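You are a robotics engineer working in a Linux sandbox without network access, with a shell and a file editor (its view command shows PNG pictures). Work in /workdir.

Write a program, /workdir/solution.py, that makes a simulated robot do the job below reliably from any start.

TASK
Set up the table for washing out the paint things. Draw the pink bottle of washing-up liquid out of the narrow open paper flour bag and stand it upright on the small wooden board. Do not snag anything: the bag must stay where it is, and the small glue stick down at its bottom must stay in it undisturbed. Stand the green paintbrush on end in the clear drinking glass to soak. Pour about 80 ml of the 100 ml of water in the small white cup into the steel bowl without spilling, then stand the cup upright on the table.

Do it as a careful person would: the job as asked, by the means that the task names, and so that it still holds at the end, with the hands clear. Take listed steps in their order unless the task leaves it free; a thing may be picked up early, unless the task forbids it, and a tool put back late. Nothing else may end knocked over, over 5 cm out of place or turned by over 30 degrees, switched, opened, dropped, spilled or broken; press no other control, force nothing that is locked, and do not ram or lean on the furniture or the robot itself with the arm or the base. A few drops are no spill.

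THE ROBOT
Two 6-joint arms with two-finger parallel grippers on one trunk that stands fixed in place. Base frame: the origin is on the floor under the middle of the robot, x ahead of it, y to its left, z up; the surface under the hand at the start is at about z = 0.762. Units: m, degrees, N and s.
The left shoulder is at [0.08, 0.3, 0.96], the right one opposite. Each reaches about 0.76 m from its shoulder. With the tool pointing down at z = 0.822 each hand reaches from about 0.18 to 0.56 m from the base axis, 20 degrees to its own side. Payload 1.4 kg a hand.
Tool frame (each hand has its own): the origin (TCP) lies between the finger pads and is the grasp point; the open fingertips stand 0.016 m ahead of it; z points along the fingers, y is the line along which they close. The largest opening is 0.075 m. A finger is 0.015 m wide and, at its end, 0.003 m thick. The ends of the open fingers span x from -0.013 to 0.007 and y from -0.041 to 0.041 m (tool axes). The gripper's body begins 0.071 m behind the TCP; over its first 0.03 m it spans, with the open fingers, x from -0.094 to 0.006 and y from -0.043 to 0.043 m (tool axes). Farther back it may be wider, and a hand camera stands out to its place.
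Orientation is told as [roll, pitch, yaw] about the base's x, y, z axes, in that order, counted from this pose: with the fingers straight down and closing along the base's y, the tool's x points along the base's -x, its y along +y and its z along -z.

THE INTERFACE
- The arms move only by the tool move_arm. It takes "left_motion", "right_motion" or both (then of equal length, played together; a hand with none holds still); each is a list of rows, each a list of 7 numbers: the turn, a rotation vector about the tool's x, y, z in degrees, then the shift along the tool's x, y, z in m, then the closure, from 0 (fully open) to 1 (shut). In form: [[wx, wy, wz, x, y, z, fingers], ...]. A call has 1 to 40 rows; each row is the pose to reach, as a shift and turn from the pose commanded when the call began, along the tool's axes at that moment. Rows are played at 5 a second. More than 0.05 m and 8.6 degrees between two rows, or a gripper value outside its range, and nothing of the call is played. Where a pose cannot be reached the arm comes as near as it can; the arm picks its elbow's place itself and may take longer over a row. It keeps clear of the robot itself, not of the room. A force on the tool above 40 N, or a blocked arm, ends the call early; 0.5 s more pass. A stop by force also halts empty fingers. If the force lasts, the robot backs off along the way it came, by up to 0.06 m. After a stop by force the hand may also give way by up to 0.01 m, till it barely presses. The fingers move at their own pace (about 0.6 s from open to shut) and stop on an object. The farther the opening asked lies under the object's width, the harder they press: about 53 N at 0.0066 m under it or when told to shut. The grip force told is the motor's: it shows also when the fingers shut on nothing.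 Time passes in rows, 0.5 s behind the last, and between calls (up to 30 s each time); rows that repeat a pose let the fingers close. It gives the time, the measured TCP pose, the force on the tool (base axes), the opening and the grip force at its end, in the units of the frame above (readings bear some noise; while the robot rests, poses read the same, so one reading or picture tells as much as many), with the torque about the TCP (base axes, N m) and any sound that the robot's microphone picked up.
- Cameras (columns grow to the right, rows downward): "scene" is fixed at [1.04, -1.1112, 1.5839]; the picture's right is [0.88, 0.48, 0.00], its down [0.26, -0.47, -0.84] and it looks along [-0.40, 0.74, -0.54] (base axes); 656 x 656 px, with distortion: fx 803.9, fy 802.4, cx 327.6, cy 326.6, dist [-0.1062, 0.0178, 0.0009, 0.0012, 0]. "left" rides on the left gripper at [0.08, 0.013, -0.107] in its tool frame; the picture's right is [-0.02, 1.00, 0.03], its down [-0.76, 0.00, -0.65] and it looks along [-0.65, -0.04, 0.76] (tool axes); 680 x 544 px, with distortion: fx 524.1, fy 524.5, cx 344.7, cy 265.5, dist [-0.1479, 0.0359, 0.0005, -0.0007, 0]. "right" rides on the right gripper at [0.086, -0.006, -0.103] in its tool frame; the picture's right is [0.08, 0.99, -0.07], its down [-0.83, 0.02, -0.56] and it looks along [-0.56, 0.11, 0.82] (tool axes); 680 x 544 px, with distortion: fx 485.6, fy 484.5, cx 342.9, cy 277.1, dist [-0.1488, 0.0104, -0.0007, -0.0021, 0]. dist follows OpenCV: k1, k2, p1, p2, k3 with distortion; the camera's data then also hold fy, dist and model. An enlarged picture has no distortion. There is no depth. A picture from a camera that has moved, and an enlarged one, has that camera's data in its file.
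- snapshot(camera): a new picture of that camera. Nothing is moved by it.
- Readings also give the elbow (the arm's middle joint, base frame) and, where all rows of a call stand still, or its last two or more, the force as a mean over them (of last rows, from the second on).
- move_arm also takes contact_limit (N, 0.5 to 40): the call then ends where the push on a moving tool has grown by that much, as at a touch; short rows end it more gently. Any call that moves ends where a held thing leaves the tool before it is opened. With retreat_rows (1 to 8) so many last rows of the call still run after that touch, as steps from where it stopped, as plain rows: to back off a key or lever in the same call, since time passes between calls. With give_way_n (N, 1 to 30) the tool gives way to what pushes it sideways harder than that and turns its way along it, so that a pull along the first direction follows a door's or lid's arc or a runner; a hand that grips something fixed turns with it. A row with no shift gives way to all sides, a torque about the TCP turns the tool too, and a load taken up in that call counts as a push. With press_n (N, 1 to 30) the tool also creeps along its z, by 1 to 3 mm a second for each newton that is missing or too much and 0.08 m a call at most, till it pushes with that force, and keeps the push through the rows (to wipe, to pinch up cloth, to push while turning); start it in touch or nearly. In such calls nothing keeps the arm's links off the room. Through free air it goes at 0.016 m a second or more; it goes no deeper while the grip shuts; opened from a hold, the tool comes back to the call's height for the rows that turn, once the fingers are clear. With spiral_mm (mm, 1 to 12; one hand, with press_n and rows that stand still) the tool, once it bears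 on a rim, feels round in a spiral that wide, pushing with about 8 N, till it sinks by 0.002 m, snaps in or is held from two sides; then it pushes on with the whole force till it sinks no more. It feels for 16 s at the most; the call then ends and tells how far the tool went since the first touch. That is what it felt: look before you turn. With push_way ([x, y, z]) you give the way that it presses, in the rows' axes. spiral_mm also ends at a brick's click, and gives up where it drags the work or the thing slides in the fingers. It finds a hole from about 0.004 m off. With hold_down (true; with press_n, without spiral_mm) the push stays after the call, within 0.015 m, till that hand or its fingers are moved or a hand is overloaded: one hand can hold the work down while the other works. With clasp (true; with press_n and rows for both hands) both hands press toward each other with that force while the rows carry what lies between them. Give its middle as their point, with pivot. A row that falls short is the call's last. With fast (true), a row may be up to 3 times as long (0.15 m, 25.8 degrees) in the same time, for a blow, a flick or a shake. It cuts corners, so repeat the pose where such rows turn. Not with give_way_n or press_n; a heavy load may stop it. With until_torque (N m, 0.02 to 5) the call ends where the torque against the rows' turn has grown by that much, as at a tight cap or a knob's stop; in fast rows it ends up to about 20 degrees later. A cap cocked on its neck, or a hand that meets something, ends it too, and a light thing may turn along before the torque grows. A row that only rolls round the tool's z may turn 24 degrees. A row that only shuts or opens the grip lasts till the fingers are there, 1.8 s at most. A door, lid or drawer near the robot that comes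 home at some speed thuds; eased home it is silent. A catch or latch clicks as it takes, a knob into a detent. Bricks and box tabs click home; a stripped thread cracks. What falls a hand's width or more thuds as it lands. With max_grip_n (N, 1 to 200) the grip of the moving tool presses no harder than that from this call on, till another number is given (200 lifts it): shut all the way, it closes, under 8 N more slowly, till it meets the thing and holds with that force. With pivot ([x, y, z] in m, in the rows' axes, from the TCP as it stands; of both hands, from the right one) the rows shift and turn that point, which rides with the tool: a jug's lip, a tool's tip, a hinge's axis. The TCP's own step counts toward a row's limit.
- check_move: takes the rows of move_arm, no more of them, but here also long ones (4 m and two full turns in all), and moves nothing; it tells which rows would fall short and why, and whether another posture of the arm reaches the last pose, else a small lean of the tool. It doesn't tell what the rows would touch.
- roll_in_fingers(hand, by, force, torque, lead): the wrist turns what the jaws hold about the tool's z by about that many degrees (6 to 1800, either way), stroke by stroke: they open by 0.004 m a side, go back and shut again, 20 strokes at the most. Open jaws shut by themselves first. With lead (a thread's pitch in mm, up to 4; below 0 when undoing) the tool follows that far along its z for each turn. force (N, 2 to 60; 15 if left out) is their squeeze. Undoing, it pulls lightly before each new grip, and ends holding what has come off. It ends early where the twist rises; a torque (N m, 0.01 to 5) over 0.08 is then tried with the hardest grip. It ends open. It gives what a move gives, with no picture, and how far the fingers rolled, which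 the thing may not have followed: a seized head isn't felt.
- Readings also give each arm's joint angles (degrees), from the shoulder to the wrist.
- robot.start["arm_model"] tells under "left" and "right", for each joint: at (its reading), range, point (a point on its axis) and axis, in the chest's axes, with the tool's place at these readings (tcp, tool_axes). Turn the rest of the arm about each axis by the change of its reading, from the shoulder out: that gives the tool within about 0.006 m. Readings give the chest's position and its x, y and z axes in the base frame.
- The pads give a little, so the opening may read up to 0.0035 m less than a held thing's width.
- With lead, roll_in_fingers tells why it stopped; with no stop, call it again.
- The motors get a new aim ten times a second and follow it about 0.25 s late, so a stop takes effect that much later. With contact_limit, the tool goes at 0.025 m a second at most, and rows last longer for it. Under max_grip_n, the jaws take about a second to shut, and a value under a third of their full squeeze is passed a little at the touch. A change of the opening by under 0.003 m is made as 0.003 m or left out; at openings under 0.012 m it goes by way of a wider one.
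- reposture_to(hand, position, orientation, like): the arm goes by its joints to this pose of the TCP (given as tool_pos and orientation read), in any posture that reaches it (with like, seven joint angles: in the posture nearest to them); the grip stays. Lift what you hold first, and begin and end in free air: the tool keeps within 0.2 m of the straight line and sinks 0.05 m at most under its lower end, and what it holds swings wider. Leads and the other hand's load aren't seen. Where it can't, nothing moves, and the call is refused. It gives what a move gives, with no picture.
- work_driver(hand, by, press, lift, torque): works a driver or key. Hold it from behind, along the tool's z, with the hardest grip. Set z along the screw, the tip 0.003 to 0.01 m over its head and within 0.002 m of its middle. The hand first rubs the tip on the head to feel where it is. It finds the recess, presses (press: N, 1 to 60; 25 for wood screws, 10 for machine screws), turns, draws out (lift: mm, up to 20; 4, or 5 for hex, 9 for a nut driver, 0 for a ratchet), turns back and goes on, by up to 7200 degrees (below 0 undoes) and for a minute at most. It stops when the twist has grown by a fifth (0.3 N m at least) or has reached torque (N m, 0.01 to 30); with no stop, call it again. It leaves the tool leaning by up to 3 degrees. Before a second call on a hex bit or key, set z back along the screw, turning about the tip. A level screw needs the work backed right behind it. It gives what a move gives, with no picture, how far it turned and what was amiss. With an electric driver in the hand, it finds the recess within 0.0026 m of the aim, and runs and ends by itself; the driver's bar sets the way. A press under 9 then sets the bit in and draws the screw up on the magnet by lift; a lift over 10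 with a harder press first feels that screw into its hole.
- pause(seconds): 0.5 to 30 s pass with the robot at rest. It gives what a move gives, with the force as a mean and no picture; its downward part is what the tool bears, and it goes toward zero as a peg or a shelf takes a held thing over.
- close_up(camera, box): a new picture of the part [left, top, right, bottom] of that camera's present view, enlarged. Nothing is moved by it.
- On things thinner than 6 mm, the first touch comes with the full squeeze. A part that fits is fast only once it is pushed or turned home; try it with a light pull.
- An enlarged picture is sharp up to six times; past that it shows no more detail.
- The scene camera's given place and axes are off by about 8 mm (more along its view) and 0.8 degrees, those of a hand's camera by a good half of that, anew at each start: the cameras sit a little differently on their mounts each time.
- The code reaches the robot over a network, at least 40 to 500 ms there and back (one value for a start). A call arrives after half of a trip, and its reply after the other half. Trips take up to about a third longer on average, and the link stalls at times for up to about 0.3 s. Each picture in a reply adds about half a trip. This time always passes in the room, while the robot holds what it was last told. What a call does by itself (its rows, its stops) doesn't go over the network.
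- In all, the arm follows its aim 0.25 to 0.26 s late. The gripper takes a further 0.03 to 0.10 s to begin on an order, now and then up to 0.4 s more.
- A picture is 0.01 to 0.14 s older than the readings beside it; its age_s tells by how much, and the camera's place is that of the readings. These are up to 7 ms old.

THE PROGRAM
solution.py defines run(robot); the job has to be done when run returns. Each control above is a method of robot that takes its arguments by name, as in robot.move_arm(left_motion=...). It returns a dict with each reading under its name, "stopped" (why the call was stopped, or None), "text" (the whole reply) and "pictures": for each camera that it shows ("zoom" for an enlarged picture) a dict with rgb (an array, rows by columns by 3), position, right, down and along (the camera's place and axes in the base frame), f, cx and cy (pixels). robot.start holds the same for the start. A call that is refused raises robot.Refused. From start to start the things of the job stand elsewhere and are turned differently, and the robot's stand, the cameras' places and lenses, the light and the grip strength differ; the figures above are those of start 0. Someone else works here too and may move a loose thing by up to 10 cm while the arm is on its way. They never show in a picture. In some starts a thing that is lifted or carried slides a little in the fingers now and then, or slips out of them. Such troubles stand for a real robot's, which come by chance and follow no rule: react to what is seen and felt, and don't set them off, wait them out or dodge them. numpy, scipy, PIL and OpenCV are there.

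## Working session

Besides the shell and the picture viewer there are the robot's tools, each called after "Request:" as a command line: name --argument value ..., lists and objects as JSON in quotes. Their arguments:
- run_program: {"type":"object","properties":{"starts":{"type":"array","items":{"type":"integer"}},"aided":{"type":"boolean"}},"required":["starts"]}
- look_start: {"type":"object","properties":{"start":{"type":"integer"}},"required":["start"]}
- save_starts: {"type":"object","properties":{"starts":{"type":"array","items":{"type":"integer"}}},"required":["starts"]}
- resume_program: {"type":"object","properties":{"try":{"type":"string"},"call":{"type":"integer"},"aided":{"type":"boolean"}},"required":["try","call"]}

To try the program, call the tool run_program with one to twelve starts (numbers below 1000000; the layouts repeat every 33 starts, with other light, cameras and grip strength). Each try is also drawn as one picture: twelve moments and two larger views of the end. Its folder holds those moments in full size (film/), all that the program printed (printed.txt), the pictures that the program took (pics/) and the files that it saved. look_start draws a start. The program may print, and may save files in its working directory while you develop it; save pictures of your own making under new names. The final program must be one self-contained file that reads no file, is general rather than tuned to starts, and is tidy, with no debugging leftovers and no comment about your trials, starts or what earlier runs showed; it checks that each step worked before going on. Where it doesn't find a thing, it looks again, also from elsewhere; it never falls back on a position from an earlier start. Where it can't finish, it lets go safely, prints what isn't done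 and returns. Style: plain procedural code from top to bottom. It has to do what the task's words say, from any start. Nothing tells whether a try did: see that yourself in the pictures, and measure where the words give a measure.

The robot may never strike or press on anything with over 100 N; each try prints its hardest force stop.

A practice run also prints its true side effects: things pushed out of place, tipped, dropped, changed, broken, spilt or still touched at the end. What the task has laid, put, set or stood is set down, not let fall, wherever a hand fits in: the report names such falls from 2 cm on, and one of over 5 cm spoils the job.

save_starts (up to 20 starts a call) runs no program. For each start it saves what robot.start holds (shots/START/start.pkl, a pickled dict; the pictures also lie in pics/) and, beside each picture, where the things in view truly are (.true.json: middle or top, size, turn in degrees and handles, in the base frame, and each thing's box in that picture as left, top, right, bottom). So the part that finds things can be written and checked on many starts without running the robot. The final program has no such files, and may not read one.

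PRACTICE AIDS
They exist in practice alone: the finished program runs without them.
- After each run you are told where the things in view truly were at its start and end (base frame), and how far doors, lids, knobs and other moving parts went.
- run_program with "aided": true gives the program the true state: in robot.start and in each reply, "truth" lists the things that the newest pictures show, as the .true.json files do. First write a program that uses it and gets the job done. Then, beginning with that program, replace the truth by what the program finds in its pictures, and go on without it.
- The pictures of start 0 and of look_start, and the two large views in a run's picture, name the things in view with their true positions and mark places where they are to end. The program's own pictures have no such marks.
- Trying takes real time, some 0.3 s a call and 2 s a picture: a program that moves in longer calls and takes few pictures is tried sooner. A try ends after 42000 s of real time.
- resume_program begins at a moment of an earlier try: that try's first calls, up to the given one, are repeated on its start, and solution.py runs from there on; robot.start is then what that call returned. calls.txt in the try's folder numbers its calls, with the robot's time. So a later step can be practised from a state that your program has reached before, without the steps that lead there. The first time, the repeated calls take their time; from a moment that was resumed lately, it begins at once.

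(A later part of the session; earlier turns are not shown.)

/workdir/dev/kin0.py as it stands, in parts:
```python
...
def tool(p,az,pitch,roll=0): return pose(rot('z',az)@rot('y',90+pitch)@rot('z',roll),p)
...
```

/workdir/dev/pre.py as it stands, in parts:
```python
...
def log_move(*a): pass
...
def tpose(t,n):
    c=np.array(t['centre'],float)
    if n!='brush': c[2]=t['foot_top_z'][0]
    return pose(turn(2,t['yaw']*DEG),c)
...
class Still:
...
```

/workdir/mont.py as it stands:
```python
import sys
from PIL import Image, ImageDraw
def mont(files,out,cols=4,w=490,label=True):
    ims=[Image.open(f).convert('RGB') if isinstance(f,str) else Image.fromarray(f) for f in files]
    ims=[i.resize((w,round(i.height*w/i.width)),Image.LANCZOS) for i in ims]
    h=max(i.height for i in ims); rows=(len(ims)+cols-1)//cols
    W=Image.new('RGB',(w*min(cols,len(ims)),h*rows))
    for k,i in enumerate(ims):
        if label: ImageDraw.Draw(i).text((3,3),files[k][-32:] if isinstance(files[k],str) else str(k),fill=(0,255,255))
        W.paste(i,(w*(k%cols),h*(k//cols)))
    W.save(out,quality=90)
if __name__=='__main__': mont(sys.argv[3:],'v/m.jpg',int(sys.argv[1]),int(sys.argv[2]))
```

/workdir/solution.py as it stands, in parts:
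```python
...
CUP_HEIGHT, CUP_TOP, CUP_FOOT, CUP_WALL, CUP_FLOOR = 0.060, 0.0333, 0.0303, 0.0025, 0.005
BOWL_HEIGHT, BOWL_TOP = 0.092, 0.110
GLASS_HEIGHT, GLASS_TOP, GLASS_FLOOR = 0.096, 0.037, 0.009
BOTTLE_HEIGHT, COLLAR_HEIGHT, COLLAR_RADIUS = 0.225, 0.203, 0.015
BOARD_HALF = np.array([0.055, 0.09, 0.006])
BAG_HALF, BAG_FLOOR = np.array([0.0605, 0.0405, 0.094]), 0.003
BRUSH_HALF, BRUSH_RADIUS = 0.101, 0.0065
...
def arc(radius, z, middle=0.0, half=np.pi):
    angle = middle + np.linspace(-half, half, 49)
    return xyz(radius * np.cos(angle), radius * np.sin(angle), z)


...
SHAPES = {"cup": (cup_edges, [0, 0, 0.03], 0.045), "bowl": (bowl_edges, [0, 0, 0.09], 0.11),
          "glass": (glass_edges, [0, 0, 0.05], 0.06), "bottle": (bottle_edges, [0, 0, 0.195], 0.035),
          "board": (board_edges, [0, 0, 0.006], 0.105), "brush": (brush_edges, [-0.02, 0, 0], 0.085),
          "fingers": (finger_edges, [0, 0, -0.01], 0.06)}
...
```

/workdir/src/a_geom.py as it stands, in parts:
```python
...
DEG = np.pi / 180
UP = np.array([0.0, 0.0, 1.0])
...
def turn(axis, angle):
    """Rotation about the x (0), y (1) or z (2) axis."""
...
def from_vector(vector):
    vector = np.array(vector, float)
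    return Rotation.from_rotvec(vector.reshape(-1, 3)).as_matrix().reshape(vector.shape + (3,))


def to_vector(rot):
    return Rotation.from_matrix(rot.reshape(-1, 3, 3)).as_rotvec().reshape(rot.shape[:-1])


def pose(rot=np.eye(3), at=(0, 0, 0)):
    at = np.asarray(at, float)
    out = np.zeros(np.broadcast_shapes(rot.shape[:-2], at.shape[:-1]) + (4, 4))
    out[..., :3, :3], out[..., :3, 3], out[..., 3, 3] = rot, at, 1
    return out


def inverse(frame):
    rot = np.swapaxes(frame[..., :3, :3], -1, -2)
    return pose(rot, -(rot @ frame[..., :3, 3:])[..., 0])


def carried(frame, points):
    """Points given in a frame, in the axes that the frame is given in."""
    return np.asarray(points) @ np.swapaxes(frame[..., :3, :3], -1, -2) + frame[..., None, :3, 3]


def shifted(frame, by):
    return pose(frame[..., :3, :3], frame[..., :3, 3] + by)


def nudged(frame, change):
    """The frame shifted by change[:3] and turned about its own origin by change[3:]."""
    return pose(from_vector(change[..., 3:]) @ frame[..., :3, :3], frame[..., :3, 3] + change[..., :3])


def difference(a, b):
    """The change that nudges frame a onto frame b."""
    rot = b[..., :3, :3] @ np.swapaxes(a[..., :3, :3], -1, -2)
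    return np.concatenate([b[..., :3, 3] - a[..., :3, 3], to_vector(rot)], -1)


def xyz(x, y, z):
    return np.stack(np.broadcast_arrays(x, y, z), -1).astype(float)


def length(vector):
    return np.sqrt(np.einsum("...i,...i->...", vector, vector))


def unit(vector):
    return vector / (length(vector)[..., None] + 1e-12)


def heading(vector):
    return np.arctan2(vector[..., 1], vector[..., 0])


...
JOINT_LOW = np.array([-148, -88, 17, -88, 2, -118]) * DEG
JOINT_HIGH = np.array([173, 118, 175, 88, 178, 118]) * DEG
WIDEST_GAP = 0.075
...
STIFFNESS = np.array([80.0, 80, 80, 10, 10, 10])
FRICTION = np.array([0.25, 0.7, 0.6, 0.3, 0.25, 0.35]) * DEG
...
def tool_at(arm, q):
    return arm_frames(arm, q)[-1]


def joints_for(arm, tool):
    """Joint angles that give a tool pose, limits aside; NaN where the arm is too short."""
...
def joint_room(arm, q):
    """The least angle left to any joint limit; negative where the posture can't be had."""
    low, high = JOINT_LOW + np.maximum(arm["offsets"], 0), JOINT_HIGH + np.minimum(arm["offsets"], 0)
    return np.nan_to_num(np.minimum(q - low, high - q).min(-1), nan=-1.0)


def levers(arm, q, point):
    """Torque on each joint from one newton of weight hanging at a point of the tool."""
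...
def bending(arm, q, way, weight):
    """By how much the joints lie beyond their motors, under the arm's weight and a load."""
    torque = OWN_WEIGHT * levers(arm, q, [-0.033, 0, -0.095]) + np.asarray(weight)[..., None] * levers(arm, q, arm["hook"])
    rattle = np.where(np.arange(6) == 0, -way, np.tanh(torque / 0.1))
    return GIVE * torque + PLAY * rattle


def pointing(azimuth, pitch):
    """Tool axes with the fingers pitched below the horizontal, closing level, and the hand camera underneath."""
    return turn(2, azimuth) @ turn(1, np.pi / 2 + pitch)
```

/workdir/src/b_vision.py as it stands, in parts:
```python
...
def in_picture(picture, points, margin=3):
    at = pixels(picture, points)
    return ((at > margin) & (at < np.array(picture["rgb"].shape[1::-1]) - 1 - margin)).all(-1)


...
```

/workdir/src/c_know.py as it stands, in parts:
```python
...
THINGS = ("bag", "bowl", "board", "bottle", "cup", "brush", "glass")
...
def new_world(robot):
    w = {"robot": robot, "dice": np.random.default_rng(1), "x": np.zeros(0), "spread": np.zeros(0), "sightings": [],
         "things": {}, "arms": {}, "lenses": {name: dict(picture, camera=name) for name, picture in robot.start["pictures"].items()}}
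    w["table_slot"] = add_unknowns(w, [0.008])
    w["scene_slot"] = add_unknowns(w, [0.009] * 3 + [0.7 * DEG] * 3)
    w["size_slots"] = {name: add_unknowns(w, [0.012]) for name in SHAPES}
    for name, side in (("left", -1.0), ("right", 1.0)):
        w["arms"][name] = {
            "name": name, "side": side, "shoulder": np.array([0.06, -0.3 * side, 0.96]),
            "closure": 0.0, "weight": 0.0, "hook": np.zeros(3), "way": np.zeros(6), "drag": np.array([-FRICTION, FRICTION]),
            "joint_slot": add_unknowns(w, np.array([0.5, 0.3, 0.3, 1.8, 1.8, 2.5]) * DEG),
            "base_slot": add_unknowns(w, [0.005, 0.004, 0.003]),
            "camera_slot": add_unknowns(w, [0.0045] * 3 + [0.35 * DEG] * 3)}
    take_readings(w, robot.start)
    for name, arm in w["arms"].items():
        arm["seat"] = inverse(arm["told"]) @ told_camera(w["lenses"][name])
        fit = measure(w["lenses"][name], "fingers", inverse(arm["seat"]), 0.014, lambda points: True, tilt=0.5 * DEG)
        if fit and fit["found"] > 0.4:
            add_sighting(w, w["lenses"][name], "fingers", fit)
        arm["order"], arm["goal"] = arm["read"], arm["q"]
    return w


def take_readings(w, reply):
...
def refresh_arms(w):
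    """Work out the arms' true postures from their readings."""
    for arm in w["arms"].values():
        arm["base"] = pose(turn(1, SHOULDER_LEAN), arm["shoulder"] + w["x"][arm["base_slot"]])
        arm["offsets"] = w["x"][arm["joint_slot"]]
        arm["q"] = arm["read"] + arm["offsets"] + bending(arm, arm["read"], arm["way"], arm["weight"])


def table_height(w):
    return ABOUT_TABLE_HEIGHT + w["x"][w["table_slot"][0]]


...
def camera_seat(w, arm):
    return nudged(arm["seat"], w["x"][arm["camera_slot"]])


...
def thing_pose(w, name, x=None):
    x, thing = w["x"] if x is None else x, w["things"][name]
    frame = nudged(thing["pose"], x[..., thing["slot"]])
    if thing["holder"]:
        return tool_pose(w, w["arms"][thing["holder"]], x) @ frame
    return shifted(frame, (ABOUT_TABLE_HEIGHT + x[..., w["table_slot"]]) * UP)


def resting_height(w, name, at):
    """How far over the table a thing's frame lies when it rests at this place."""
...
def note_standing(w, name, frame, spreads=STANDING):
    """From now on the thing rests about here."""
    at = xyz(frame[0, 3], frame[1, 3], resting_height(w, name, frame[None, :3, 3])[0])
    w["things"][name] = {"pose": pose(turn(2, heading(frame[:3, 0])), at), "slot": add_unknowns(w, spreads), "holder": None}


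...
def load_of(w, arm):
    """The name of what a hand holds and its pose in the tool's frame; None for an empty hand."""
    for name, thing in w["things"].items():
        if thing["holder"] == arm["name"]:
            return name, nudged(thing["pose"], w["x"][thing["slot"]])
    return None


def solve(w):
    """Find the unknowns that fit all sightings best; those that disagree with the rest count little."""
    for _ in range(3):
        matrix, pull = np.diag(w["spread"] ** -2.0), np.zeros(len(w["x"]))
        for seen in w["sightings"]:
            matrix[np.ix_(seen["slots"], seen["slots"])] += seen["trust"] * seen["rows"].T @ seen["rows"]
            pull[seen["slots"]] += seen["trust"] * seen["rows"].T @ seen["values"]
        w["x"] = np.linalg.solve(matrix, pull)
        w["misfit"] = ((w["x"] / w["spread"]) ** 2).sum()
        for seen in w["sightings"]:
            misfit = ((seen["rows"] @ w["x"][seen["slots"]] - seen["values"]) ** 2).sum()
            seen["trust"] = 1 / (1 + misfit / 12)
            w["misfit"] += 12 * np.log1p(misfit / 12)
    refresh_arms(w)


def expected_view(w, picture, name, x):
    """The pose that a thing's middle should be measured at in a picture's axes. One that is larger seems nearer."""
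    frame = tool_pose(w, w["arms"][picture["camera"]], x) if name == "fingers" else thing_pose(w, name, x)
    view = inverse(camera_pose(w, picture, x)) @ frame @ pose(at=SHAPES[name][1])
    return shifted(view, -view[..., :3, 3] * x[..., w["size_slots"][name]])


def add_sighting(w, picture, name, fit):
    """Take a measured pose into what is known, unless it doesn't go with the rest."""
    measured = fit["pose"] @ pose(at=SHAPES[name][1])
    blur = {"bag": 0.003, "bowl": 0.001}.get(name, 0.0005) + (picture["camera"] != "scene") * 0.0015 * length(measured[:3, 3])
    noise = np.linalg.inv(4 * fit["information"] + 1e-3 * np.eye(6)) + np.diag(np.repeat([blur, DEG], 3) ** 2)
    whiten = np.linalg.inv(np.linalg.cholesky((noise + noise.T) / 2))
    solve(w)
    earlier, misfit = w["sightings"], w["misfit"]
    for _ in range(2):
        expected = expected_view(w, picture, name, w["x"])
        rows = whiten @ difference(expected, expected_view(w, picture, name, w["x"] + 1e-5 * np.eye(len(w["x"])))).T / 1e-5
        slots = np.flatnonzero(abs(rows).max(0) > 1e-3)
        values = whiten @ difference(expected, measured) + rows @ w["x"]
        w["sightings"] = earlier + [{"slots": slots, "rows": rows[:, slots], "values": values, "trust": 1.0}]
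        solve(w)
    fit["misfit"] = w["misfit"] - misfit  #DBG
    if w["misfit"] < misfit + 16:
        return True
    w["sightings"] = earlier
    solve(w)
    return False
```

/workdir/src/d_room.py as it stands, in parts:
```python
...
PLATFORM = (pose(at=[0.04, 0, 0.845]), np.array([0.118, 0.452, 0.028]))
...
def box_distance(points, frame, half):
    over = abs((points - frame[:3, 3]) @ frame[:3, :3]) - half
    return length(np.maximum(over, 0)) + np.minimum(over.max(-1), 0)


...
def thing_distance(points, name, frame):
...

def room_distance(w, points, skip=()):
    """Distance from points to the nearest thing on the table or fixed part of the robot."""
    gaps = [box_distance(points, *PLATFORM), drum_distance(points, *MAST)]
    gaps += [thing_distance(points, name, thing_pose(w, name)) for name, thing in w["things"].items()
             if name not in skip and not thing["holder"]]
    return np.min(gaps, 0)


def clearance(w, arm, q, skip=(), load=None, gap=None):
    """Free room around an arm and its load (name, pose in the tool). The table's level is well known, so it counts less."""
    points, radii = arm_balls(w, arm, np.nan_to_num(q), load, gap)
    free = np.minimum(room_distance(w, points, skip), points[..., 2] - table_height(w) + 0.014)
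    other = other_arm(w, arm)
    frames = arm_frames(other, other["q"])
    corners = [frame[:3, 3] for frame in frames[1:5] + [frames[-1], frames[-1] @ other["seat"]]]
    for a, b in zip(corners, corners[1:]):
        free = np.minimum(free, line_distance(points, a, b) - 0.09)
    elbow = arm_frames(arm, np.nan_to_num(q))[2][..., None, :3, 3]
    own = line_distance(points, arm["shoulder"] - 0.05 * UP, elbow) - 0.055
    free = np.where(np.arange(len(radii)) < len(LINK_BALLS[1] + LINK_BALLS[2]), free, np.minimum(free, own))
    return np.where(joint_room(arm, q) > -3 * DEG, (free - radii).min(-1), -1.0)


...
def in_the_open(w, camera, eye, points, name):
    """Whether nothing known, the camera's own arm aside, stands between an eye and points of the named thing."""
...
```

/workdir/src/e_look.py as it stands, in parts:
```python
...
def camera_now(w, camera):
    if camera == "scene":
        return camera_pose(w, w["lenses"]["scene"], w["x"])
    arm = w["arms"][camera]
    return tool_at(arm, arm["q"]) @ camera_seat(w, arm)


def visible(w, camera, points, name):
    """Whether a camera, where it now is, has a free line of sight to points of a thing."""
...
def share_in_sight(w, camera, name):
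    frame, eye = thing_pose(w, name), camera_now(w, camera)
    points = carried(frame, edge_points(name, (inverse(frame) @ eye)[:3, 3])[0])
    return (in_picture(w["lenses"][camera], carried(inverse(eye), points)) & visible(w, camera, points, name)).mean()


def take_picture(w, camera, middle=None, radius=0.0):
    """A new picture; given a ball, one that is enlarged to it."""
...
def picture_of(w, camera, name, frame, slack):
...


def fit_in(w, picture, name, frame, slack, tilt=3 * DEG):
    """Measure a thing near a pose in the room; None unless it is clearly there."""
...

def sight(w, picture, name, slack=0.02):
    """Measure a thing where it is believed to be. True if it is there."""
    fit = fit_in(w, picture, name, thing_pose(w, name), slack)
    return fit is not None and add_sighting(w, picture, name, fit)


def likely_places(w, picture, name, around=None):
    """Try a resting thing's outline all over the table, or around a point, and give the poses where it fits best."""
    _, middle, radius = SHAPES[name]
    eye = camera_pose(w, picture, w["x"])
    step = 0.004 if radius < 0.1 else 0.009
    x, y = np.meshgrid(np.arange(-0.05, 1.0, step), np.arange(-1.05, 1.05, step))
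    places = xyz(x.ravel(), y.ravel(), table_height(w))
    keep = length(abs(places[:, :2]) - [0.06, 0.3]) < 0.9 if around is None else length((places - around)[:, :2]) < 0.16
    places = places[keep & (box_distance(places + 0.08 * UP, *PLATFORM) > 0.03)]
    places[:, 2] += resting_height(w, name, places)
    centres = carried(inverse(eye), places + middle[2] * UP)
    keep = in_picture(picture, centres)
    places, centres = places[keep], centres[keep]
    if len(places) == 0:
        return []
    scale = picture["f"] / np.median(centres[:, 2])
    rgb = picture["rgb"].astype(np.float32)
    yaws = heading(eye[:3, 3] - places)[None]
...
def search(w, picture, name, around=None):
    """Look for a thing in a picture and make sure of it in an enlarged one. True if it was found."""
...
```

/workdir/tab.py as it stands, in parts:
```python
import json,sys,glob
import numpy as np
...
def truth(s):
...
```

View /workdir/v/m.jpg

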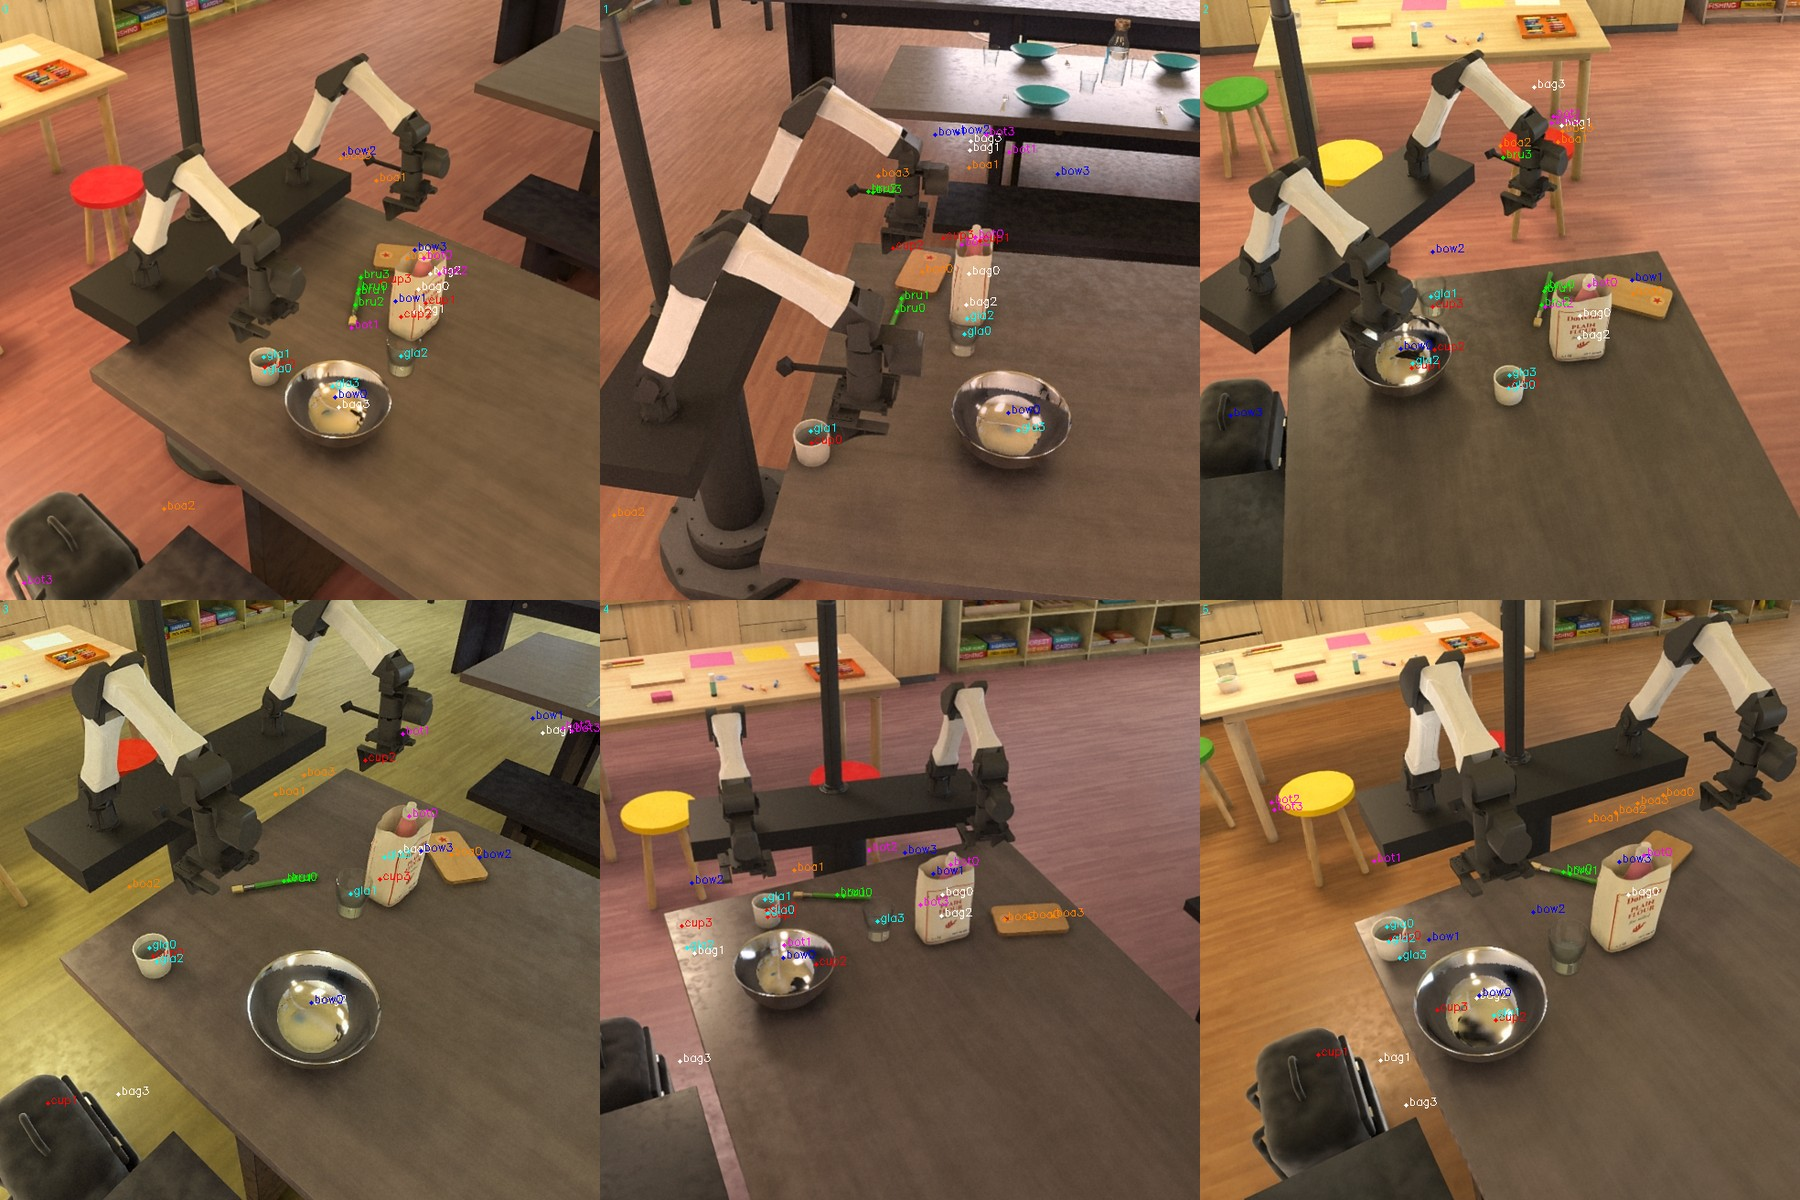

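```bash
cd /workdir && python3 - <<'E'
s=open('src/c_know.py').read()
s=s.replace('''        arm["offsets"] = w["x"][arm["joint_slot"]]
''','''        arm["goal"] = arm["goal"] + w["x"][arm["joint_slot"]] - arm["offsets"]
        arm["offsets"] = w["x"][arm["joint_slot"]]
''')
s=s.replace('''            "joint_slot": add''','''            "goal": np.zeros(6), "offsets": np.zeros(6),
            "joint_slot": add''')
s=s.replace('''"things": {}, "arms": {}, "lenses"''','''"things": {}, "arms": {}, "headroom": 0.0,
         "lenses"''')
s=s.replace('''        w["x"] = np.linalg.solve(matrix, pull)
''','''        w["x"], w["certainty"] = np.linalg.solve(matrix, pull), matrix
''')
s=s.replace('''def add_sighting(''','''def view_and_slopes(w, picture, name):
    """The expected view, and how it changes with each unknown."""
    view = expected_view(w, picture, name, w["x"])
    return view, difference(view, expected_view(w, picture, name, w["x"] + 1e-5 * np.eye(len(w["x"])))).T / 1e-5


def doubt(w, picture, name):
    """How far from its expected place a thing may well show in a picture."""
    solve(w)
    rows = view_and_slopes(w, picture, name)[1][:3]
    return np.sqrt(np.linalg.eigvalsh(rows @ np.linalg.solve(w["certainty"], rows.T))[-1])


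def add_sighting(''')
s=s.replace('''        expected = expected_view(w, picture, name, w["x"])
        rows = whiten @ difference(expected, expected_view(w, picture, name, w["x"] + 1e-5 * np.eye(len(w["x"])))).T / 1e-5
''','''        expected, rows = view_and_slopes(w, picture, name)
        rows = whiten @ rows
''')
open('src/c_know.py','w').write(s)

s=open('src/d_room.py').read()
s=s.replace('points[..., 2] - table_height(w) + 0.014)','points[..., 2] - table_height(w) - w["headroom"] + 0.014)')
s=s.replace('''def room_distance(''','''def elbow_room(w, places, name):
    """How far places on the table are from all the other things, seen from above."""
    gaps = [box_distance(xyz(places[:, 0], places[:, 1], PLATFORM[0][2, 3]), *PLATFORM)]
    for other, thing in w["things"].items():
        if other != name and not thing["holder"]:
            frame = thing_pose(w, other)
            level = xyz(places[:, 0], places[:, 1], frame[2, 3] + 0.005)
            gaps.append(length(level - frame[:3, 3]) - BOWL_TOP if other == "bowl" else thing_distance(level, other, frame))
    return np.min(gaps, 0)


def room_distance(''')
open('src/d_room.py','w').write(s)

s=open('src/e_look.py').read()
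s=s.replace('''    places = places[keep & (box_distance(places + 0.08 * UP, *PLATFORM) > 0.03)]
''','''    places = places[keep]
    places = places[elbow_room(w, places, name) > {"bottle": -1, "brush": -0.03}.get(name, 0.018)]
''')
s=s.replace('''def sight(w, picture, name, slack=0.02):
    """Measure a thing where it is believed to be. True if it is there."""
    fit = fit_in(w, picture, name, thing_pose(w, name), slack)
    return fit is not None and add_sighting(w, picture, name, fit)
''','''def sight(w, picture, name):
    """Measure a thing where it is believed to be. True if it is there."""
    slack = min(0.008 + 3 * doubt(w, picture, name), 0.1)
    fit = fit_in(w, picture, name, thing_pose(w, name), slack, (8 if w["things"][name]["holder"] else 3) * DEG)
    return fit is not None and add_sighting(w, picture, name, fit)


def sight_all(w, camera):
    """Take one picture and measure all that should be in it. Gives the names of the things that are there."""
    picture = take_picture(w, camera)
    return [name for name in ("bowl", "board", "cup", "bottle", "glass", "brush")
            if name in w["things"] and share_in_sight(w, camera, name) > 0.55 and sight(w, picture, name)]
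''')
open('src/e_look.py','w').write(s)
E
cat > src/f_move.py <<'E'


# ---------------------------------------------------------------- moving

PARKED = np.array([0, -25, 100, 60, 90, 0]) * DEG


def tool_of(arm):
    return tool_at(arm, arm["q"])


def send(w, arm, orders, **options):
    """Play joint orders, one to a row. Raises RuntimeError if the arm is stopped on the way."""
    fine = [arm["order"]]
    for order in orders:
        step = difference(tool_at(arm, fine[-1]), tool_at(arm, order))
        parts = int(max(length(step[:3]) / 0.045, length(step[3:]) / (8 * DEG))) + 1
        fine.extend(np.linspace(fine[-1], order, parts + 1)[1:])
    for first in range(1, len(fine), 40):
        part = np.array(fine[first:first + 40])
        steps = inverse(tool_at(arm, arm["order"])) @ tool_at(arm, part)
        rows = np.c_[to_vector(steps[:, :3, :3]) / DEG, steps[:, :3, 3], np.full(len(part), arm["closure"])]
        reply = w["robot"].move_arm(**{arm["name"] + "_motion": rows.tolist()}, **options)
        take_readings(w, reply)
        arm["order"] = part[-1]
        log_move(w, arm, reply, len(part))  #DBG
        if reply["stopped"] or "out of reach" in reply["text"]:
            arm["order"], arm["goal"] = arm["read"], arm["q"]
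            raise RuntimeError(f"the {arm['name']} arm was stopped ({reply['stopped'] or 'out of reach'})")


def orders_for(arm, path, ways, weights):
    """What the motors must be told so that the soft arm truly takes these postures under its load."""
    sag = np.asarray(weights)[..., None] * levers(arm, path, arm["hook"]) / STIFFNESS
    drag = np.where(ways > 0, arm["drag"][1], np.where(ways < 0, arm["drag"][0], 0))
    return np.clip(path - arm["offsets"] - bending(arm, path, ways, weights) - sag + drag, JOINT_LOW - DEG, JOINT_HIGH + DEG)


def follow(w, arm, path, pace=1.0, weight=None):
    """Move along a path of postures, easing in and out. With weight, the load borne changes to that on the way."""
    path = np.vstack([arm["goal"], path])
    tools = tool_at(arm, path)
    steps = difference(tools[:-1], tools[1:])
    cost = np.max([length(steps[:, :3]) / 0.04, length(steps[:, 3:]) / (7 * DEG),
                   abs(np.diff(path, axis=0)).max(1) / (10 * DEG)], 0) / pace
    run = np.r_[0, np.cumsum(cost + 1e-6)]
    weights = [arm["weight"], arm["weight"] if weight is None else weight]
    calls = int(run[-1] / 34) + 1
    for call in range(calls):
        rows = int(max(min(1.5 * run[-1] / calls, run[-1] / calls + 4), 2 * np.ptp(weights))) + 1
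        speed = np.minimum(np.minimum(np.arange(rows) + 1, rows - np.arange(rows)), 5)
        at = (call + np.r_[0, np.cumsum(speed), speed.sum()] / speed.sum()) * run[-1] / calls
        postures = np.array([np.interp(at, run, column) for column in path.T]).T
        ways = []
        for change in np.diff(postures, axis=0):
            arm["way"] = np.where((abs(change) > 1e-5) & (np.ptp(postures, axis=0) > 0.15 * DEG), np.sign(change), arm["way"])
            ways.append(arm["way"])
        borne = np.interp(at[1:], run[[0, -1]], weights)
        arm["goal"], arm["weight"] = postures[-1], borne[-1]
        send(w, arm, orders_for(arm, postures[1:], np.array(ways), borne))


def settle(w, arm, within=0.0015, tries=3):
    """Work off what friction has left between the arm and its goal, and learn that friction."""
    for _ in range(tries):
        off = difference(tool_of(arm), tool_at(arm, arm["goal"]))
        if length(off[:3]) < within and length(off[3:]) < within / 0.1:
            return
        short = np.clip(arm["goal"] - arm["q"], -1.5 * DEG, 1.5 * DEG)
        for k in np.flatnonzero(abs(short) > 0.09 * DEG):
            arm["drag"][int(arm["way"][k] > 0), k] += short[k]
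            arm["way"][k] = np.sign(short[k])
        arm["drag"] = np.clip(arm["drag"], -3 * FRICTION, 3 * FRICTION)
        send(w, arm, [orders_for(arm, arm["goal"], arm["way"], arm["weight"])] * 2)


def go_straight(w, arm, tools, pace=1.0, weight=None):
    """Move the tool on straight lines to one pose, or through several."""
    corners = np.concatenate([tool_at(arm, arm["goal"])[None], tools.reshape(-1, 4, 4)])
    share = np.linspace(0.1, 1, 10)[:, None]
    path = joints_for(arm, nudged(corners[:-1, None], share * difference(corners[:-1], corners[1:])[:, None])).reshape(-1, 6)
    if joint_room(arm, path).min() < -3 * DEG:
        raise RuntimeError(f"a pose is beyond the {arm['name']} arm's reach")
    follow(w, arm, path, pace, weight)


def levelled(arm, path, held):
    """The postures, with the tool turned about its own point so that what it holds is upright."""
    tools = tool_at(arm, path)
    axis = (tools @ held)[..., :3, 2]
    fix = unit(np.cross(axis, UP)) * np.arccos(np.clip(axis[..., 2:], -1, 1))
    return joints_for(arm, pose(from_vector(fix) @ tools[..., :3, :3], tools[..., :3, 3]))


def find_route(w, arm, goal):
    """A path of postures that keeps clear of everything and keeps a bottle or cup upright; None if there is none."""
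    start, load, t = arm["goal"], load_of(w, arm), np.linspace(0, 1, 31)[:, None]
    ends = np.minimum(clearance(w, arm, np.array([start, goal]), load=load), 0.04)
    wanted = np.minimum(0.04, np.minimum(ends[0] + 0.15 * t[:, 0], ends[1] + 0.15 * (1 - t[:, 0])))[1:-1] - 0.002
    best = (np.inf, None)
    for spread, count in ((0.0, 1), (0.4, 40), (0.8, 50), (1.0, 50), (1.7, 80), (0.6, 150), (1.2, 150)):
        bends = spread * DEG * (w["dice"].normal(size=(2, count, 1, 6)) * [15, 20, 25, 25, 20, 20] - [0, 20, 10, 0, 0, 0])
        paths = start + t * (goal - start) + 3 * t * (1 - t) * ((1 - t) * bends[0] + t * bends[1])
        paths[:, 1:-1] = np.clip(paths[:, 1:-1], JOINT_LOW + arm["offsets"], JOINT_HIGH + arm["offsets"])
        if load and load[0] != "brush":
            paths[:, 1:-1] = levelled(arm, paths[:, 1:-1], load[1])
        room = clearance(w, arm, paths[:, 1:-1], load=load)
        jumps = np.nan_to_num(abs(np.diff(paths, axis=1)).max(-1), nan=9.0)
        lacking = np.maximum(wanted - room, 0).max(1)
        safe = (room > np.minimum(wanted - 0.004, 0.012)).all(1) & (jumps.max(1) < 25 * DEG)
        cost = np.where(safe, jumps.sum(1) + 100 * lacking, np.inf)
        if cost.min() < best[0]:
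            best = (cost.min(), paths[cost.argmin()])
            if lacking[cost.argmin()] < 0.004:
                break
    return best[1]


def travel(w, arm, goal, pace=1.0):
    if abs(goal - arm["goal"]).max() > 0.2 * DEG:
        path = find_route(w, arm, goal)
        if path is None:
            raise RuntimeError(f"there is no clear way for the {arm['name']} arm")
        follow(w, arm, path[1:], pace)


def park(w, arm):
    if abs(PARKED - arm["goal"]).max() > 8 * DEG and not load_of(w, arm):
        travel(w, arm, PARKED)


def set_fingers(w, arm, gap, force=200):
    arm["closure"] = float(np.clip(1 - gap / WIDEST_GAP, 0, 1))
    send(w, arm, [arm["order"]] * 2, max_grip_n=force)
E
cat > src/g_find.py <<'E'


# ---------------------------------------------------------------- finding the things

def aim_camera(w, arm, name, point, like=PARKED, distance=None):
    """Bring a hand's camera to a free view of a point, in a posture near the one given. False if there is none."""
    q = like + w["dice"].normal(size=(30000, 6)) * [40, 20, 25, 35, 25, 15] * DEG
    q = q[joint_room(arm, q) > 3 * DEG]
    eyes = tool_at(arm, q) @ camera_seat(w, arm)
    seen = carried(inverse(eyes), [point])[:, 0]
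    aside = length(unit(seen) - unit(np.array([0, -0.22, 1.0])))
    cost = length((q - like) * [0.5, 1.5, 1, 0.5, 0.5, 0.5]) + 2 * aside
    cost += 4 * np.maximum(0.5 - unit(eyes[:, :3, 3] - point)[:, 2], 0) + (5 * abs(length(seen) - distance) if distance else 0)
    best = np.argsort(np.where(aside < 0.2, cost, np.inf))[:min((aside < 0.2).sum(), 150)]
    if len(best) == 0:
        return False
    around = point + 0.6 * SHAPES[name][2] * arc(1.0, 0)[:-1:8]
    hidden = np.array([1 - in_the_open(w, arm["name"], eye, around, name).mean() for eye in eyes[best, :3, 3]])
    usable = (hidden < 0.4) & (clearance(w, arm, q[best], load=load_of(w, arm)) > 0.04)
    if usable.any():
        travel(w, arm, q[best[np.where(usable, cost[best] + 3 * hidden, np.inf).argmin()]])
    return usable.any()


def free_arms(w, point):
    """The arms that hold nothing, the one nearest to a point first."""
    return sorted((arm for arm in w["arms"].values() if not load_of(w, arm)), key=lambda arm: length(point - arm["shoulder"]))


def middle_of(w, name):
    return carried(thing_pose(w, name), [SHAPES[name][1]])[0]


def search_missing(w, camera):
    picture = take_picture(w, camera)
    for name in THINGS:
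        if name not in w["things"]:
            in_bag = name == "bottle" and "bag" in w["things"] and search(w, picture, name, middle_of(w, "bag"))
            if not in_bag:
                search(w, picture, name)


def survey(w):
    """Find the things that aren't known: with the scene camera, then with the hands' cameras from well above."""
    w["headroom"] = 0.2
    search_missing(w, "scene")
    for arm in w["arms"].values():
        marks = [name for name in ("bowl", "board", "cup", "bottle") if name in w["things"]]
        for name in sorted(marks, key=lambda name: length(middle_of(w, name) - arm["shoulder"]))[:2]:
            if not load_of(w, arm) and aim_camera(w, arm, name, middle_of(w, name), distance=0.5):
                sight_all(w, arm["name"])
    x, y = np.meshgrid(np.arange(0.1, 0.9, 0.05), np.arange(-0.9, 0.9, 0.05))
    spots = xyz(x.ravel(), y.ravel(), table_height(w) + 0.03)
    room = elbow_room(w, spots, None)
    chance = (room > 0.03) * np.where(visible(w, "scene", spots, None), 1.0, 5.0)
    if w["things"]:
        chance *= np.exp(-(length(spots - np.mean([middle_of(w, name) for name in w["things"]], 0)) / 0.35) ** 2)
    for _ in range(12):
        missing = [name for name in THINGS if name not in w["things"]]
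        if not missing:
            break
        spot = spots[(np.exp(-(length(spots - spots[:, None]) / 0.1) ** 2) @ chance * (room > 0.03)).argmax()]
        arm = free_arms(w, spot)[0]
        chance[length(spots - spot) < 0.1] *= 0.3
        if aim_camera(w, arm, missing[0], spot, distance=0.5):
            sight_all(w, arm["name"])
            search_missing(w, arm["name"])
            shown = in_picture(w["lenses"][arm["name"]], carried(inverse(camera_now(w, arm["name"])), spots), 60)
            chance[shown & visible(w, arm["name"], spots, None)] *= 0.2
    w["headroom"] = 0.0


def look_at(w, camera, name):
    """Measure a resting thing anew, and search nearby if it isn't where it was. None if the camera can't see that place."""
    if share_in_sight(w, camera, name) < 0.6:
        return None
    if sight(w, picture_of(w, camera, name, thing_pose(w, name), 0.035), name):
        return True
    return search(w, take_picture(w, camera, middle_of(w, name), 0.14 + SHAPES[name][2]), name, middle_of(w, name))


def locate(w, name, busy=None):
    """Make sure where a thing now is, with whichever camera can see it; the busy arm stays as it is."""
    if name not in w["things"]:
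        raise RuntimeError(f"the {name} was not found")
    answers = []
    for camera in ([busy["name"]] if busy else []) + ["scene"]:
        answers.append(look_at(w, camera, name))
        if answers[-1]:
            return
    for arm in free_arms(w, middle_of(w, name)):
        if arm is not busy and (share_in_sight(w, arm["name"], name) > 0.85 or aim_camera(w, arm, name, middle_of(w, name))):
            answers.append(look_at(w, arm["name"], name))
            if answers[-1]:
                return
    if False in answers:
        del w["things"][name]
        raise RuntimeError(f"the {name} is no longer where it was")
E
cat > src/h_plan.py <<'E'


# ---------------------------------------------------------------- choosing how to do things

# Many ways are drawn at random and the best is kept. A way is made of legs; a leg holds the tool poses that each way
# passes, what is carried along them and which things the hand is meant to come close to there.
WAYS = 12000
GRIP_WIDTH = {"bottle": 2 * COLLAR_RADIUS, "brush": 2 * BRUSH_RADIUS, "cup": 0.065}
FULL_TILT = 76 * DEG


def leg(tools, near=(), load=None, gap=WIDEST_GAP):
    return {"tools": np.stack(tools, 1), "near": near, "load": load, "gap": GRIP_WIDTH[load[0]] if load else gap}


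def backed_off(tools, by):
    return shifted(tools, -by * tools[..., :3, 2] + 0.2 * by * UP)


def taking_legs(w, arm, name, frames):
    """Ways to take a thing that rests at these poses: their legs, their costs, and the thing's poses in the tool."""
    count, dice, at = len(frames), w["dice"], frames[:, :3, 3]
    aside = dice.normal(0, (15 if name == "bottle" else 45) * DEG, count)
    azimuth = heading(at - arm["shoulder"]) + aside
    if name == "bottle":
        pitch, rise = dice.uniform(3, 35, count) * DEG, 2 * BAG_HALF[2] + 0.02
        swivel = np.maximum(dice.uniform(-30, 30, count), 0) * DEG
        grip = pose(pointing(azimuth, pitch), at + COLLAR_HEIGHT * UP)
        lifted = shifted(grip, rise * UP) @ pose(turn(1, -swivel))
        cost = 2 * abs(aside) + abs(pitch - 15 * DEG) + 4 * swivel
    elif name == "cup":
        pitch, height, rise = dice.uniform(24, 70, count) * DEG, dice.uniform(0.04, 0.054, count), 0.04
        grip = pose(pointing(azimuth, pitch), at + height[:, None] * UP)
        lifted = shifted(grip, rise * UP)
        cost = 0.3 * abs(aside) + abs(pitch - 35 * DEG) + 30 * abs(height - 0.044)
    else:
        tilt, along, rise = dice.uniform(-35, 35, count) * DEG, dice.uniform(-0.07, -0.035, count), 0.05
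        axes = turn(2, np.pi * dice.integers(2, size=count)) @ turn(1, tilt) @ turn(0, np.pi)
        tips = carried(pose(axes), [[0.006, 0, 0.016], [-0.01, 0, 0.016]])[..., 2].min(1)
        grip = frames @ pose(axes, xyz(along, 0, -BRUSH_RADIUS - tips))
        lifted = shifted(grip, rise * UP)
        cost = abs(tilt) + 15 * abs(along + 0.045)
    held = inverse(lifted) @ shifted(frames, rise * UP)
    return [leg([backed_off(grip, 0.075), grip], [name]), leg([lifted], [name], (name, held))], cost, held


def setting_legs(name, held, frames, near=()):
    """The legs to set a held thing down at these poses."""
    down = frames @ inverse(held)
    return [leg([shifted(down, 0.04 * UP), down], [name, *near], (name, held)), leg([down, backed_off(down, 0.07)], [name])]


def board_legs(w, held):
    count, board = len(held), thing_pose(w, "board")
    off = xyz(w["dice"].uniform(-0.008, 0.008, count), w["dice"].uniform(-0.035, 0.035, count), 2 * BOARD_HALF[2])
    frames = board @ pose(turn(2, w["dice"].uniform(-np.pi, np.pi, count)), off)
    return setting_legs("bottle", held, frames, ["board"]), 20 * length(off[:, :2] * [2, 1])


def glass_legs(w, held):
    """The brush goes straight down into the glass, bristles first, and is then leaned toward the rim, away from the hand."""
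    count, dice = len(held), w["dice"]
    tip = thing_pose(w, "glass")[:3, 3] + GLASS_FLOOR * UP
    upright = turn(2, dice.uniform(-np.pi, np.pi, count)) @ turn(1, np.pi / 2)
    from_tip = pose(at=[-BRUSH_HALF, 0, 0]) @ inverse(held)
    down = pose(upright, tip + 0.004 * UP) @ from_tip
    lean, aside = dice.uniform(3, 14, count) * DEG, dice.normal(0, 1.2, count)
    toward = heading(down[:, :3, 2]) + aside
    leaning = pose(turn(2, toward) @ turn(1, lean) @ turn(2, -toward) @ upright, tip) @ from_tip
    legs = [leg([shifted(down, 0.11 * UP)], ["brush"], ("brush", held)), leg([down, leaning], ["brush"], gap=GRIP_WIDTH["brush"]),
            leg([leaning, backed_off(leaning, 0.09)], ["brush"])]
    return legs, 2 * (14 * DEG - lean) + 0.2 * abs(aside)


def pouring_legs(w, held):
    """The cup turns about a lip that lies ahead of the fingers, so that no water runs over them, and sinks as it tilts."""
    count, dice = len(held), w["dice"]
    aside, toward = dice.uniform(-52, 52, count) * DEG, dice.uniform(-np.pi, np.pi, count)
    off = xyz(*dice.normal(0, 0.025, (2, count)), 0)
    low = dice.uniform(0.06, 0.14, count)
    high = low + dice.uniform(0.01, 0.08, count)
    forward = heading(inverse(held)[:, :3, 2])
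    from_lip = pose(at=[-CUP_TOP, 0, -CUP_HEIGHT]) @ pose(turn(2, -forward - aside)) @ inverse(held)
    lip = thing_pose(w, "bowl")[:3, 3] + off
    tools = [pose(turn(2, toward) @ turn(1, share * FULL_TILT), lip + (high + share * (low - high))[:, None] * UP) @ from_lip
             for share in np.linspace(0, 1, 5)]
    cost = (length(off) / 0.04) ** 2 + 8 * (high + low) + 2 * np.maximum(abs(aside) - 40 * DEG, 0)
    return [leg(tools, ["cup"], ("cup", held))], np.where(length(off) < 0.065, cost, np.inf)


def using_legs(w, name, held):
    return {"bottle": board_legs, "brush": glass_legs, "cup": pouring_legs}[name](w, held)


def rated(w, arm, legs, cost, start=None):
    """Add to each way's cost for cramped postures, long moves and little room. It is infinite where a way won't do."""
    postures = [joints_for(arm, part["tools"]) for part in legs]
    whole = np.concatenate(postures, 1)
    room = joint_room(arm, whole).min(1)
    moves = abs(np.diff(whole, axis=1, prepend=whole[:, :1] if start is None else start + 0 * whole[:, :1]))
    cost = cost + 0.25 * moves.max(2).sum(1) + 0.3 * abs(whole[..., 4] - np.pi / 2).max(1) ** 2 + 4 * np.maximum(12 * DEG - room, 0)
    order = np.flatnonzero((room > 0.5 * DEG) & np.isfinite(cost))
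    order = order[np.argsort(cost[order])]
    total = np.full(len(cost), np.inf)
    for first in range(0, min(len(order), 4000), 250):
        some = order[first:first + 250]
        if total.min() < cost[some[0]]:
            break
        free = np.min([clearance(w, arm, q[some], part["near"], part["load"] and (part["load"][0], part["load"][1][some, None]),
                                 part["gap"]).min(1) for part, q in zip(legs, postures)], 0)
        total[some] = np.where(free > 0.004, cost[some] + 100 * np.maximum(0.02 - free, 0), np.inf)
    return total


def best_of(arm, legs, costs):
    best = costs.argmin()
    return {"arm": arm, "cost": costs[best], "tools": [part["tools"][best] for part in legs]}


def many(frame):
    return np.repeat(frame[None], WAYS, 0)


def plan_direct(w, name):
    """The best way to take a thing so that the same hand can go on to use it."""
    plans = []
    for arm in w["arms"].values():
        legs, cost, held = taking_legs(w, arm, name, many(thing_pose(w, name)))
        more, more_cost = using_legs(w, name, held)
        plans.append(best_of(arm, legs + more, rated(w, arm, legs + more, cost + more_cost)))
    return min(plans, key=lambda plan: plan["cost"])


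def free_places(w, name, near):
    """Resting poses between a point and the other things, where there is sure to be table, and what each costs."""
    corners = np.array([thing_pose(w, other)[:3, 3] for other in w["things"] if other != name])
    between = w["dice"].dirichlet(np.full(len(corners), 0.3), WAYS) @ corners
    places = near + w["dice"].uniform(0, 1, (WAYS, 1)) ** 2 * (between - near)
    places[:, 2] = table_height(w) + resting_height(w, name, places)
    room = elbow_room(w, places, name)
    cost = np.where(room > 0.04, 3 * length((places - near)[:, :2]) + 10 * np.maximum(0.07 - room, 0), np.inf)
    return pose(turn(2, w["dice"].uniform(-np.pi, np.pi, WAYS)), places), cost


def plan_relay(w, name):
    """The best way to move a thing to a place from which one of the hands can take it and use it."""
    frames, cost = free_places(w, name, thing_pose(w, name)[:3, 3])
    onward = np.full(WAYS, np.inf)
    for arm in w["arms"].values():
        legs, taking_cost, held = taking_legs(w, arm, name, frames)
        more, more_cost = using_legs(w, name, held)
        onward = np.minimum(onward, rated(w, arm, legs + more, cost + taking_cost + more_cost))
    good = w["dice"].choice(np.argsort(onward)[:np.clip(np.isfinite(onward).sum(), 1, 200)], WAYS)
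    frames = frames[good] @ pose(turn(2, w["dice"].uniform(-np.pi, np.pi, WAYS) * (name != "brush")))
    plans = []
    for arm in w["arms"].values():
        legs, taking_cost, held = taking_legs(w, arm, name, many(thing_pose(w, name)))
        legs += setting_legs(name, held, frames)
        plans.append(best_of(arm, legs, rated(w, arm, legs, taking_cost + onward[good])))
    return min(plans, key=lambda plan: plan["cost"])


def plan_use(w, arm):
    """The best way to use what a hand holds, as it now sits in the fingers."""
    name, held = load_of(w, arm)
    legs, cost = using_legs(w, name, many(held))
    plan = best_of(arm, legs, rated(w, arm, legs, cost, arm["goal"]))
    if np.isinf(plan["cost"]):
        raise RuntimeError(f"the {name} can't be brought to its place in this grip")
    return plan["tools"]
E
cat >> dev/pre.py <<'E'
def true_world(s):
    T=truth(s);w=new_world(Still(s))
    if s==7: T['glass']=dict(centre=[.68,-.02,.8],yaw=0,foot_top_z=[.76,0])
    if 'bag' not in T:
        b=T['bottle'];T['bag']=dict(b,centre=list(carried(tpose(b,'bottle'),[[.015,0,0]])[0]))
    for n in THINGS: note_standing(w,n,tpose(T[n],n))
    for a in w['arms'].values(): a['read']=PARKED;a['goal']=PARKED
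    refresh_arms(w);return w
E
cat > dev/t8.py <<'E'
exec(open('/workdir/dev/pre.py').read())
for s in map(int,sys.argv[1:]):
    w=true_world(s);o=f'{s:2d}';t=time.time()
    for n in ('bottle','brush','cup'):
        p=plan_direct(w,n);o+=f" | {n} {p['arm']['name'][0]} {p['cost']:.1f}"
        if n=='cup' and np.isfinite(p['cost']):
            held=inverse(p['tools'][0][1])@thing_pose(w,n);c=p['tools'][2]@held;b=thing_pose(w,'bowl')[:3,3]
            d=-c[-1][2,:3]*[1,1,0];lip=carried(c,[unit(d)*CUP_TOP+UP*.06])[:,0]-b
            o+=f" p{np.arcsin(-p['tools'][0][1][2,2])/DEG:.0f} psi{((heading(d)-heading(inverse(held)[:3,2]))/DEG+180)%360-180:.0f} off{length(lip[0,:2])*1000:.0f} h{lip[0,2]*1000:.0f}-{lip[-1,2]*1000:.0f}"
        if np.isinf(p['cost']): p=plan_relay(w,n);o+=f" relay {p['arm']['name'][0]} {p['cost']:.1f}"
        if n=='bottle': note_standing(w,n,thing_pose(w,'board'))
        if n=='brush': del w['things'][n]
    print(o,f'{time.time()-t:.0f}s')
E
par(){ python3 $1 $(seq 0 16) > v/a.txt 2>&1 & python3 $1 $(seq 17 32) > v/b.txt 2>&1; wait; cat v/a.txt v/b.txt; }; declare -f par > dev/par.sh; echo 'par $1' >> dev/par.sh; bash dev/par.sh dev/t8.py
```

```text
 0 | bottle l 1.9 | brush l inf relay r 3.7 | cup l inf relay l inf 1s
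 1 | bottle r 1.9 | brush r 1.8 | cup r 3.1 p35 psi-38 off10 h130-78 1s
 2 | bottle l 1.9 | brush r 2.1 | cup r 3.4 p35 psi35 off7 h127-83 1s
 3 | bottle r 1.8 | brush r 1.6 | cup r 3.2 p40 psi37 off5 h113-94 1s
 4 | bottle l 1.9 | brush r 2.1 | cup r 3.0 p35 psi-34 off1 h121-86 1s
 5 | bottle l 1.9 | brush l inf relay l inf | cup l inf relay l inf 1s
 6 | bottle l 1.9 | brush r 2.7 | cup r 3.4 p31 psi25 off25 h100-83 1s
 7 | bottle l 1.9 | brush r 1.7 | cup r 4.4 p31 psi-50 off31 h171-98 1s
 8 | bottle r 1.9 | brush r 1.6 | cup r 3.4 p33 psi39 off15 h143-127 1s
 9 | bottle l 1.9 | brush r 2.2 | cup l inf relay l inf 1s
10 | bottle r 2.0 | brush l inf relay l 3.0 | cup r 2.8 p34 psi37 off5 h117-83 1s
11 | bottle l 2.1 | brush l 1.8 | cup r 4.7 p29 psi45 off26 h121-87 1s
12 | bottle r 1.8 | brush l inf relay r 4.1 | cup r 3.3 p28 psi34 off4 h136-79 1s
13 | bottle l 2.1 | brush l inf relay r 3.8 | cup l inf relay r 8.8 2s
14 | bottle l 2.1 | brush l 2.4 | cup r 3.6 p34 psi22 off12 h144-99 1s
15 | bottle r 1.9 | brush r 1.7 | cup r 3.8 p33 psi51 off11 h124-91 1s
16 | bottle l 1.9 | brush l inf relay l inf | cup r 3.1 p32 psi38 off12 h125-82 1s
17 | bottle l 1.9 | brush r 3.3 | cup l inf relay l inf 1s
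18 | bottle l inf relay l inf | brush l 2.5 | cup r 3.5 p38 psi13 off14 h120-66 1s
19 | bottle r 1.8 | brush r 2.1 | cup r 3.9 p32 psi40 off6 h144-125 1s
20 | bottle l 1.9 | brush r 1.8 | cup r 4.0 p30 psi52 off24 h117-98 1s
21 | bottle l 2.0 | brush r 2.3 | cup r 4.7 p29 psi43 off31 h110-92 1s
22 | bottle l 1.9 | brush r 1.7 | cup r 4.0 p30 psi52 off24 h117-98 1s
23 | bottle r 1.8 | brush r 2.3 | cup r 3.1 p29 psi-45 off15 h125-108 1s
24 | bottle r 1.9 | brush r 1.7 | cup r 3.3 p33 psi39 off15 h143-127 1s
25 | bottle l 1.9 | brush r 2.0 | cup r 3.3 p36 psi-32 off7 h108-93 1s
26 | bottle l 2.1 | brush r 2.2 | cup r 4.3 p33 psi51 off11 h124-91 1s
27 | bottle r 2.1 | brush l inf relay l 4.1 | cup r 4.2 p26 psi-39 off10 h143-75 2s
28 | bottle r 2.2 | brush r 1.6 | cup r 4.5 p30 psi52 off24 h117-98 1s
29 | bottle l 1.9 | brush l inf relay r 3.4 | cup l inf relay l inf 1s
30 | bottle l 2.1 | brush l 1.8 | cup r 3.4 p32 psi-43 off3 h126-75 1s
31 | bottle l 1.8 | brush l inf relay l inf | cup l inf relay l inf 2s
32 | bottle l 1.9 | brush r 1.7 | cup r 4.0 p33 psi51 off11 h124-91 1s
```

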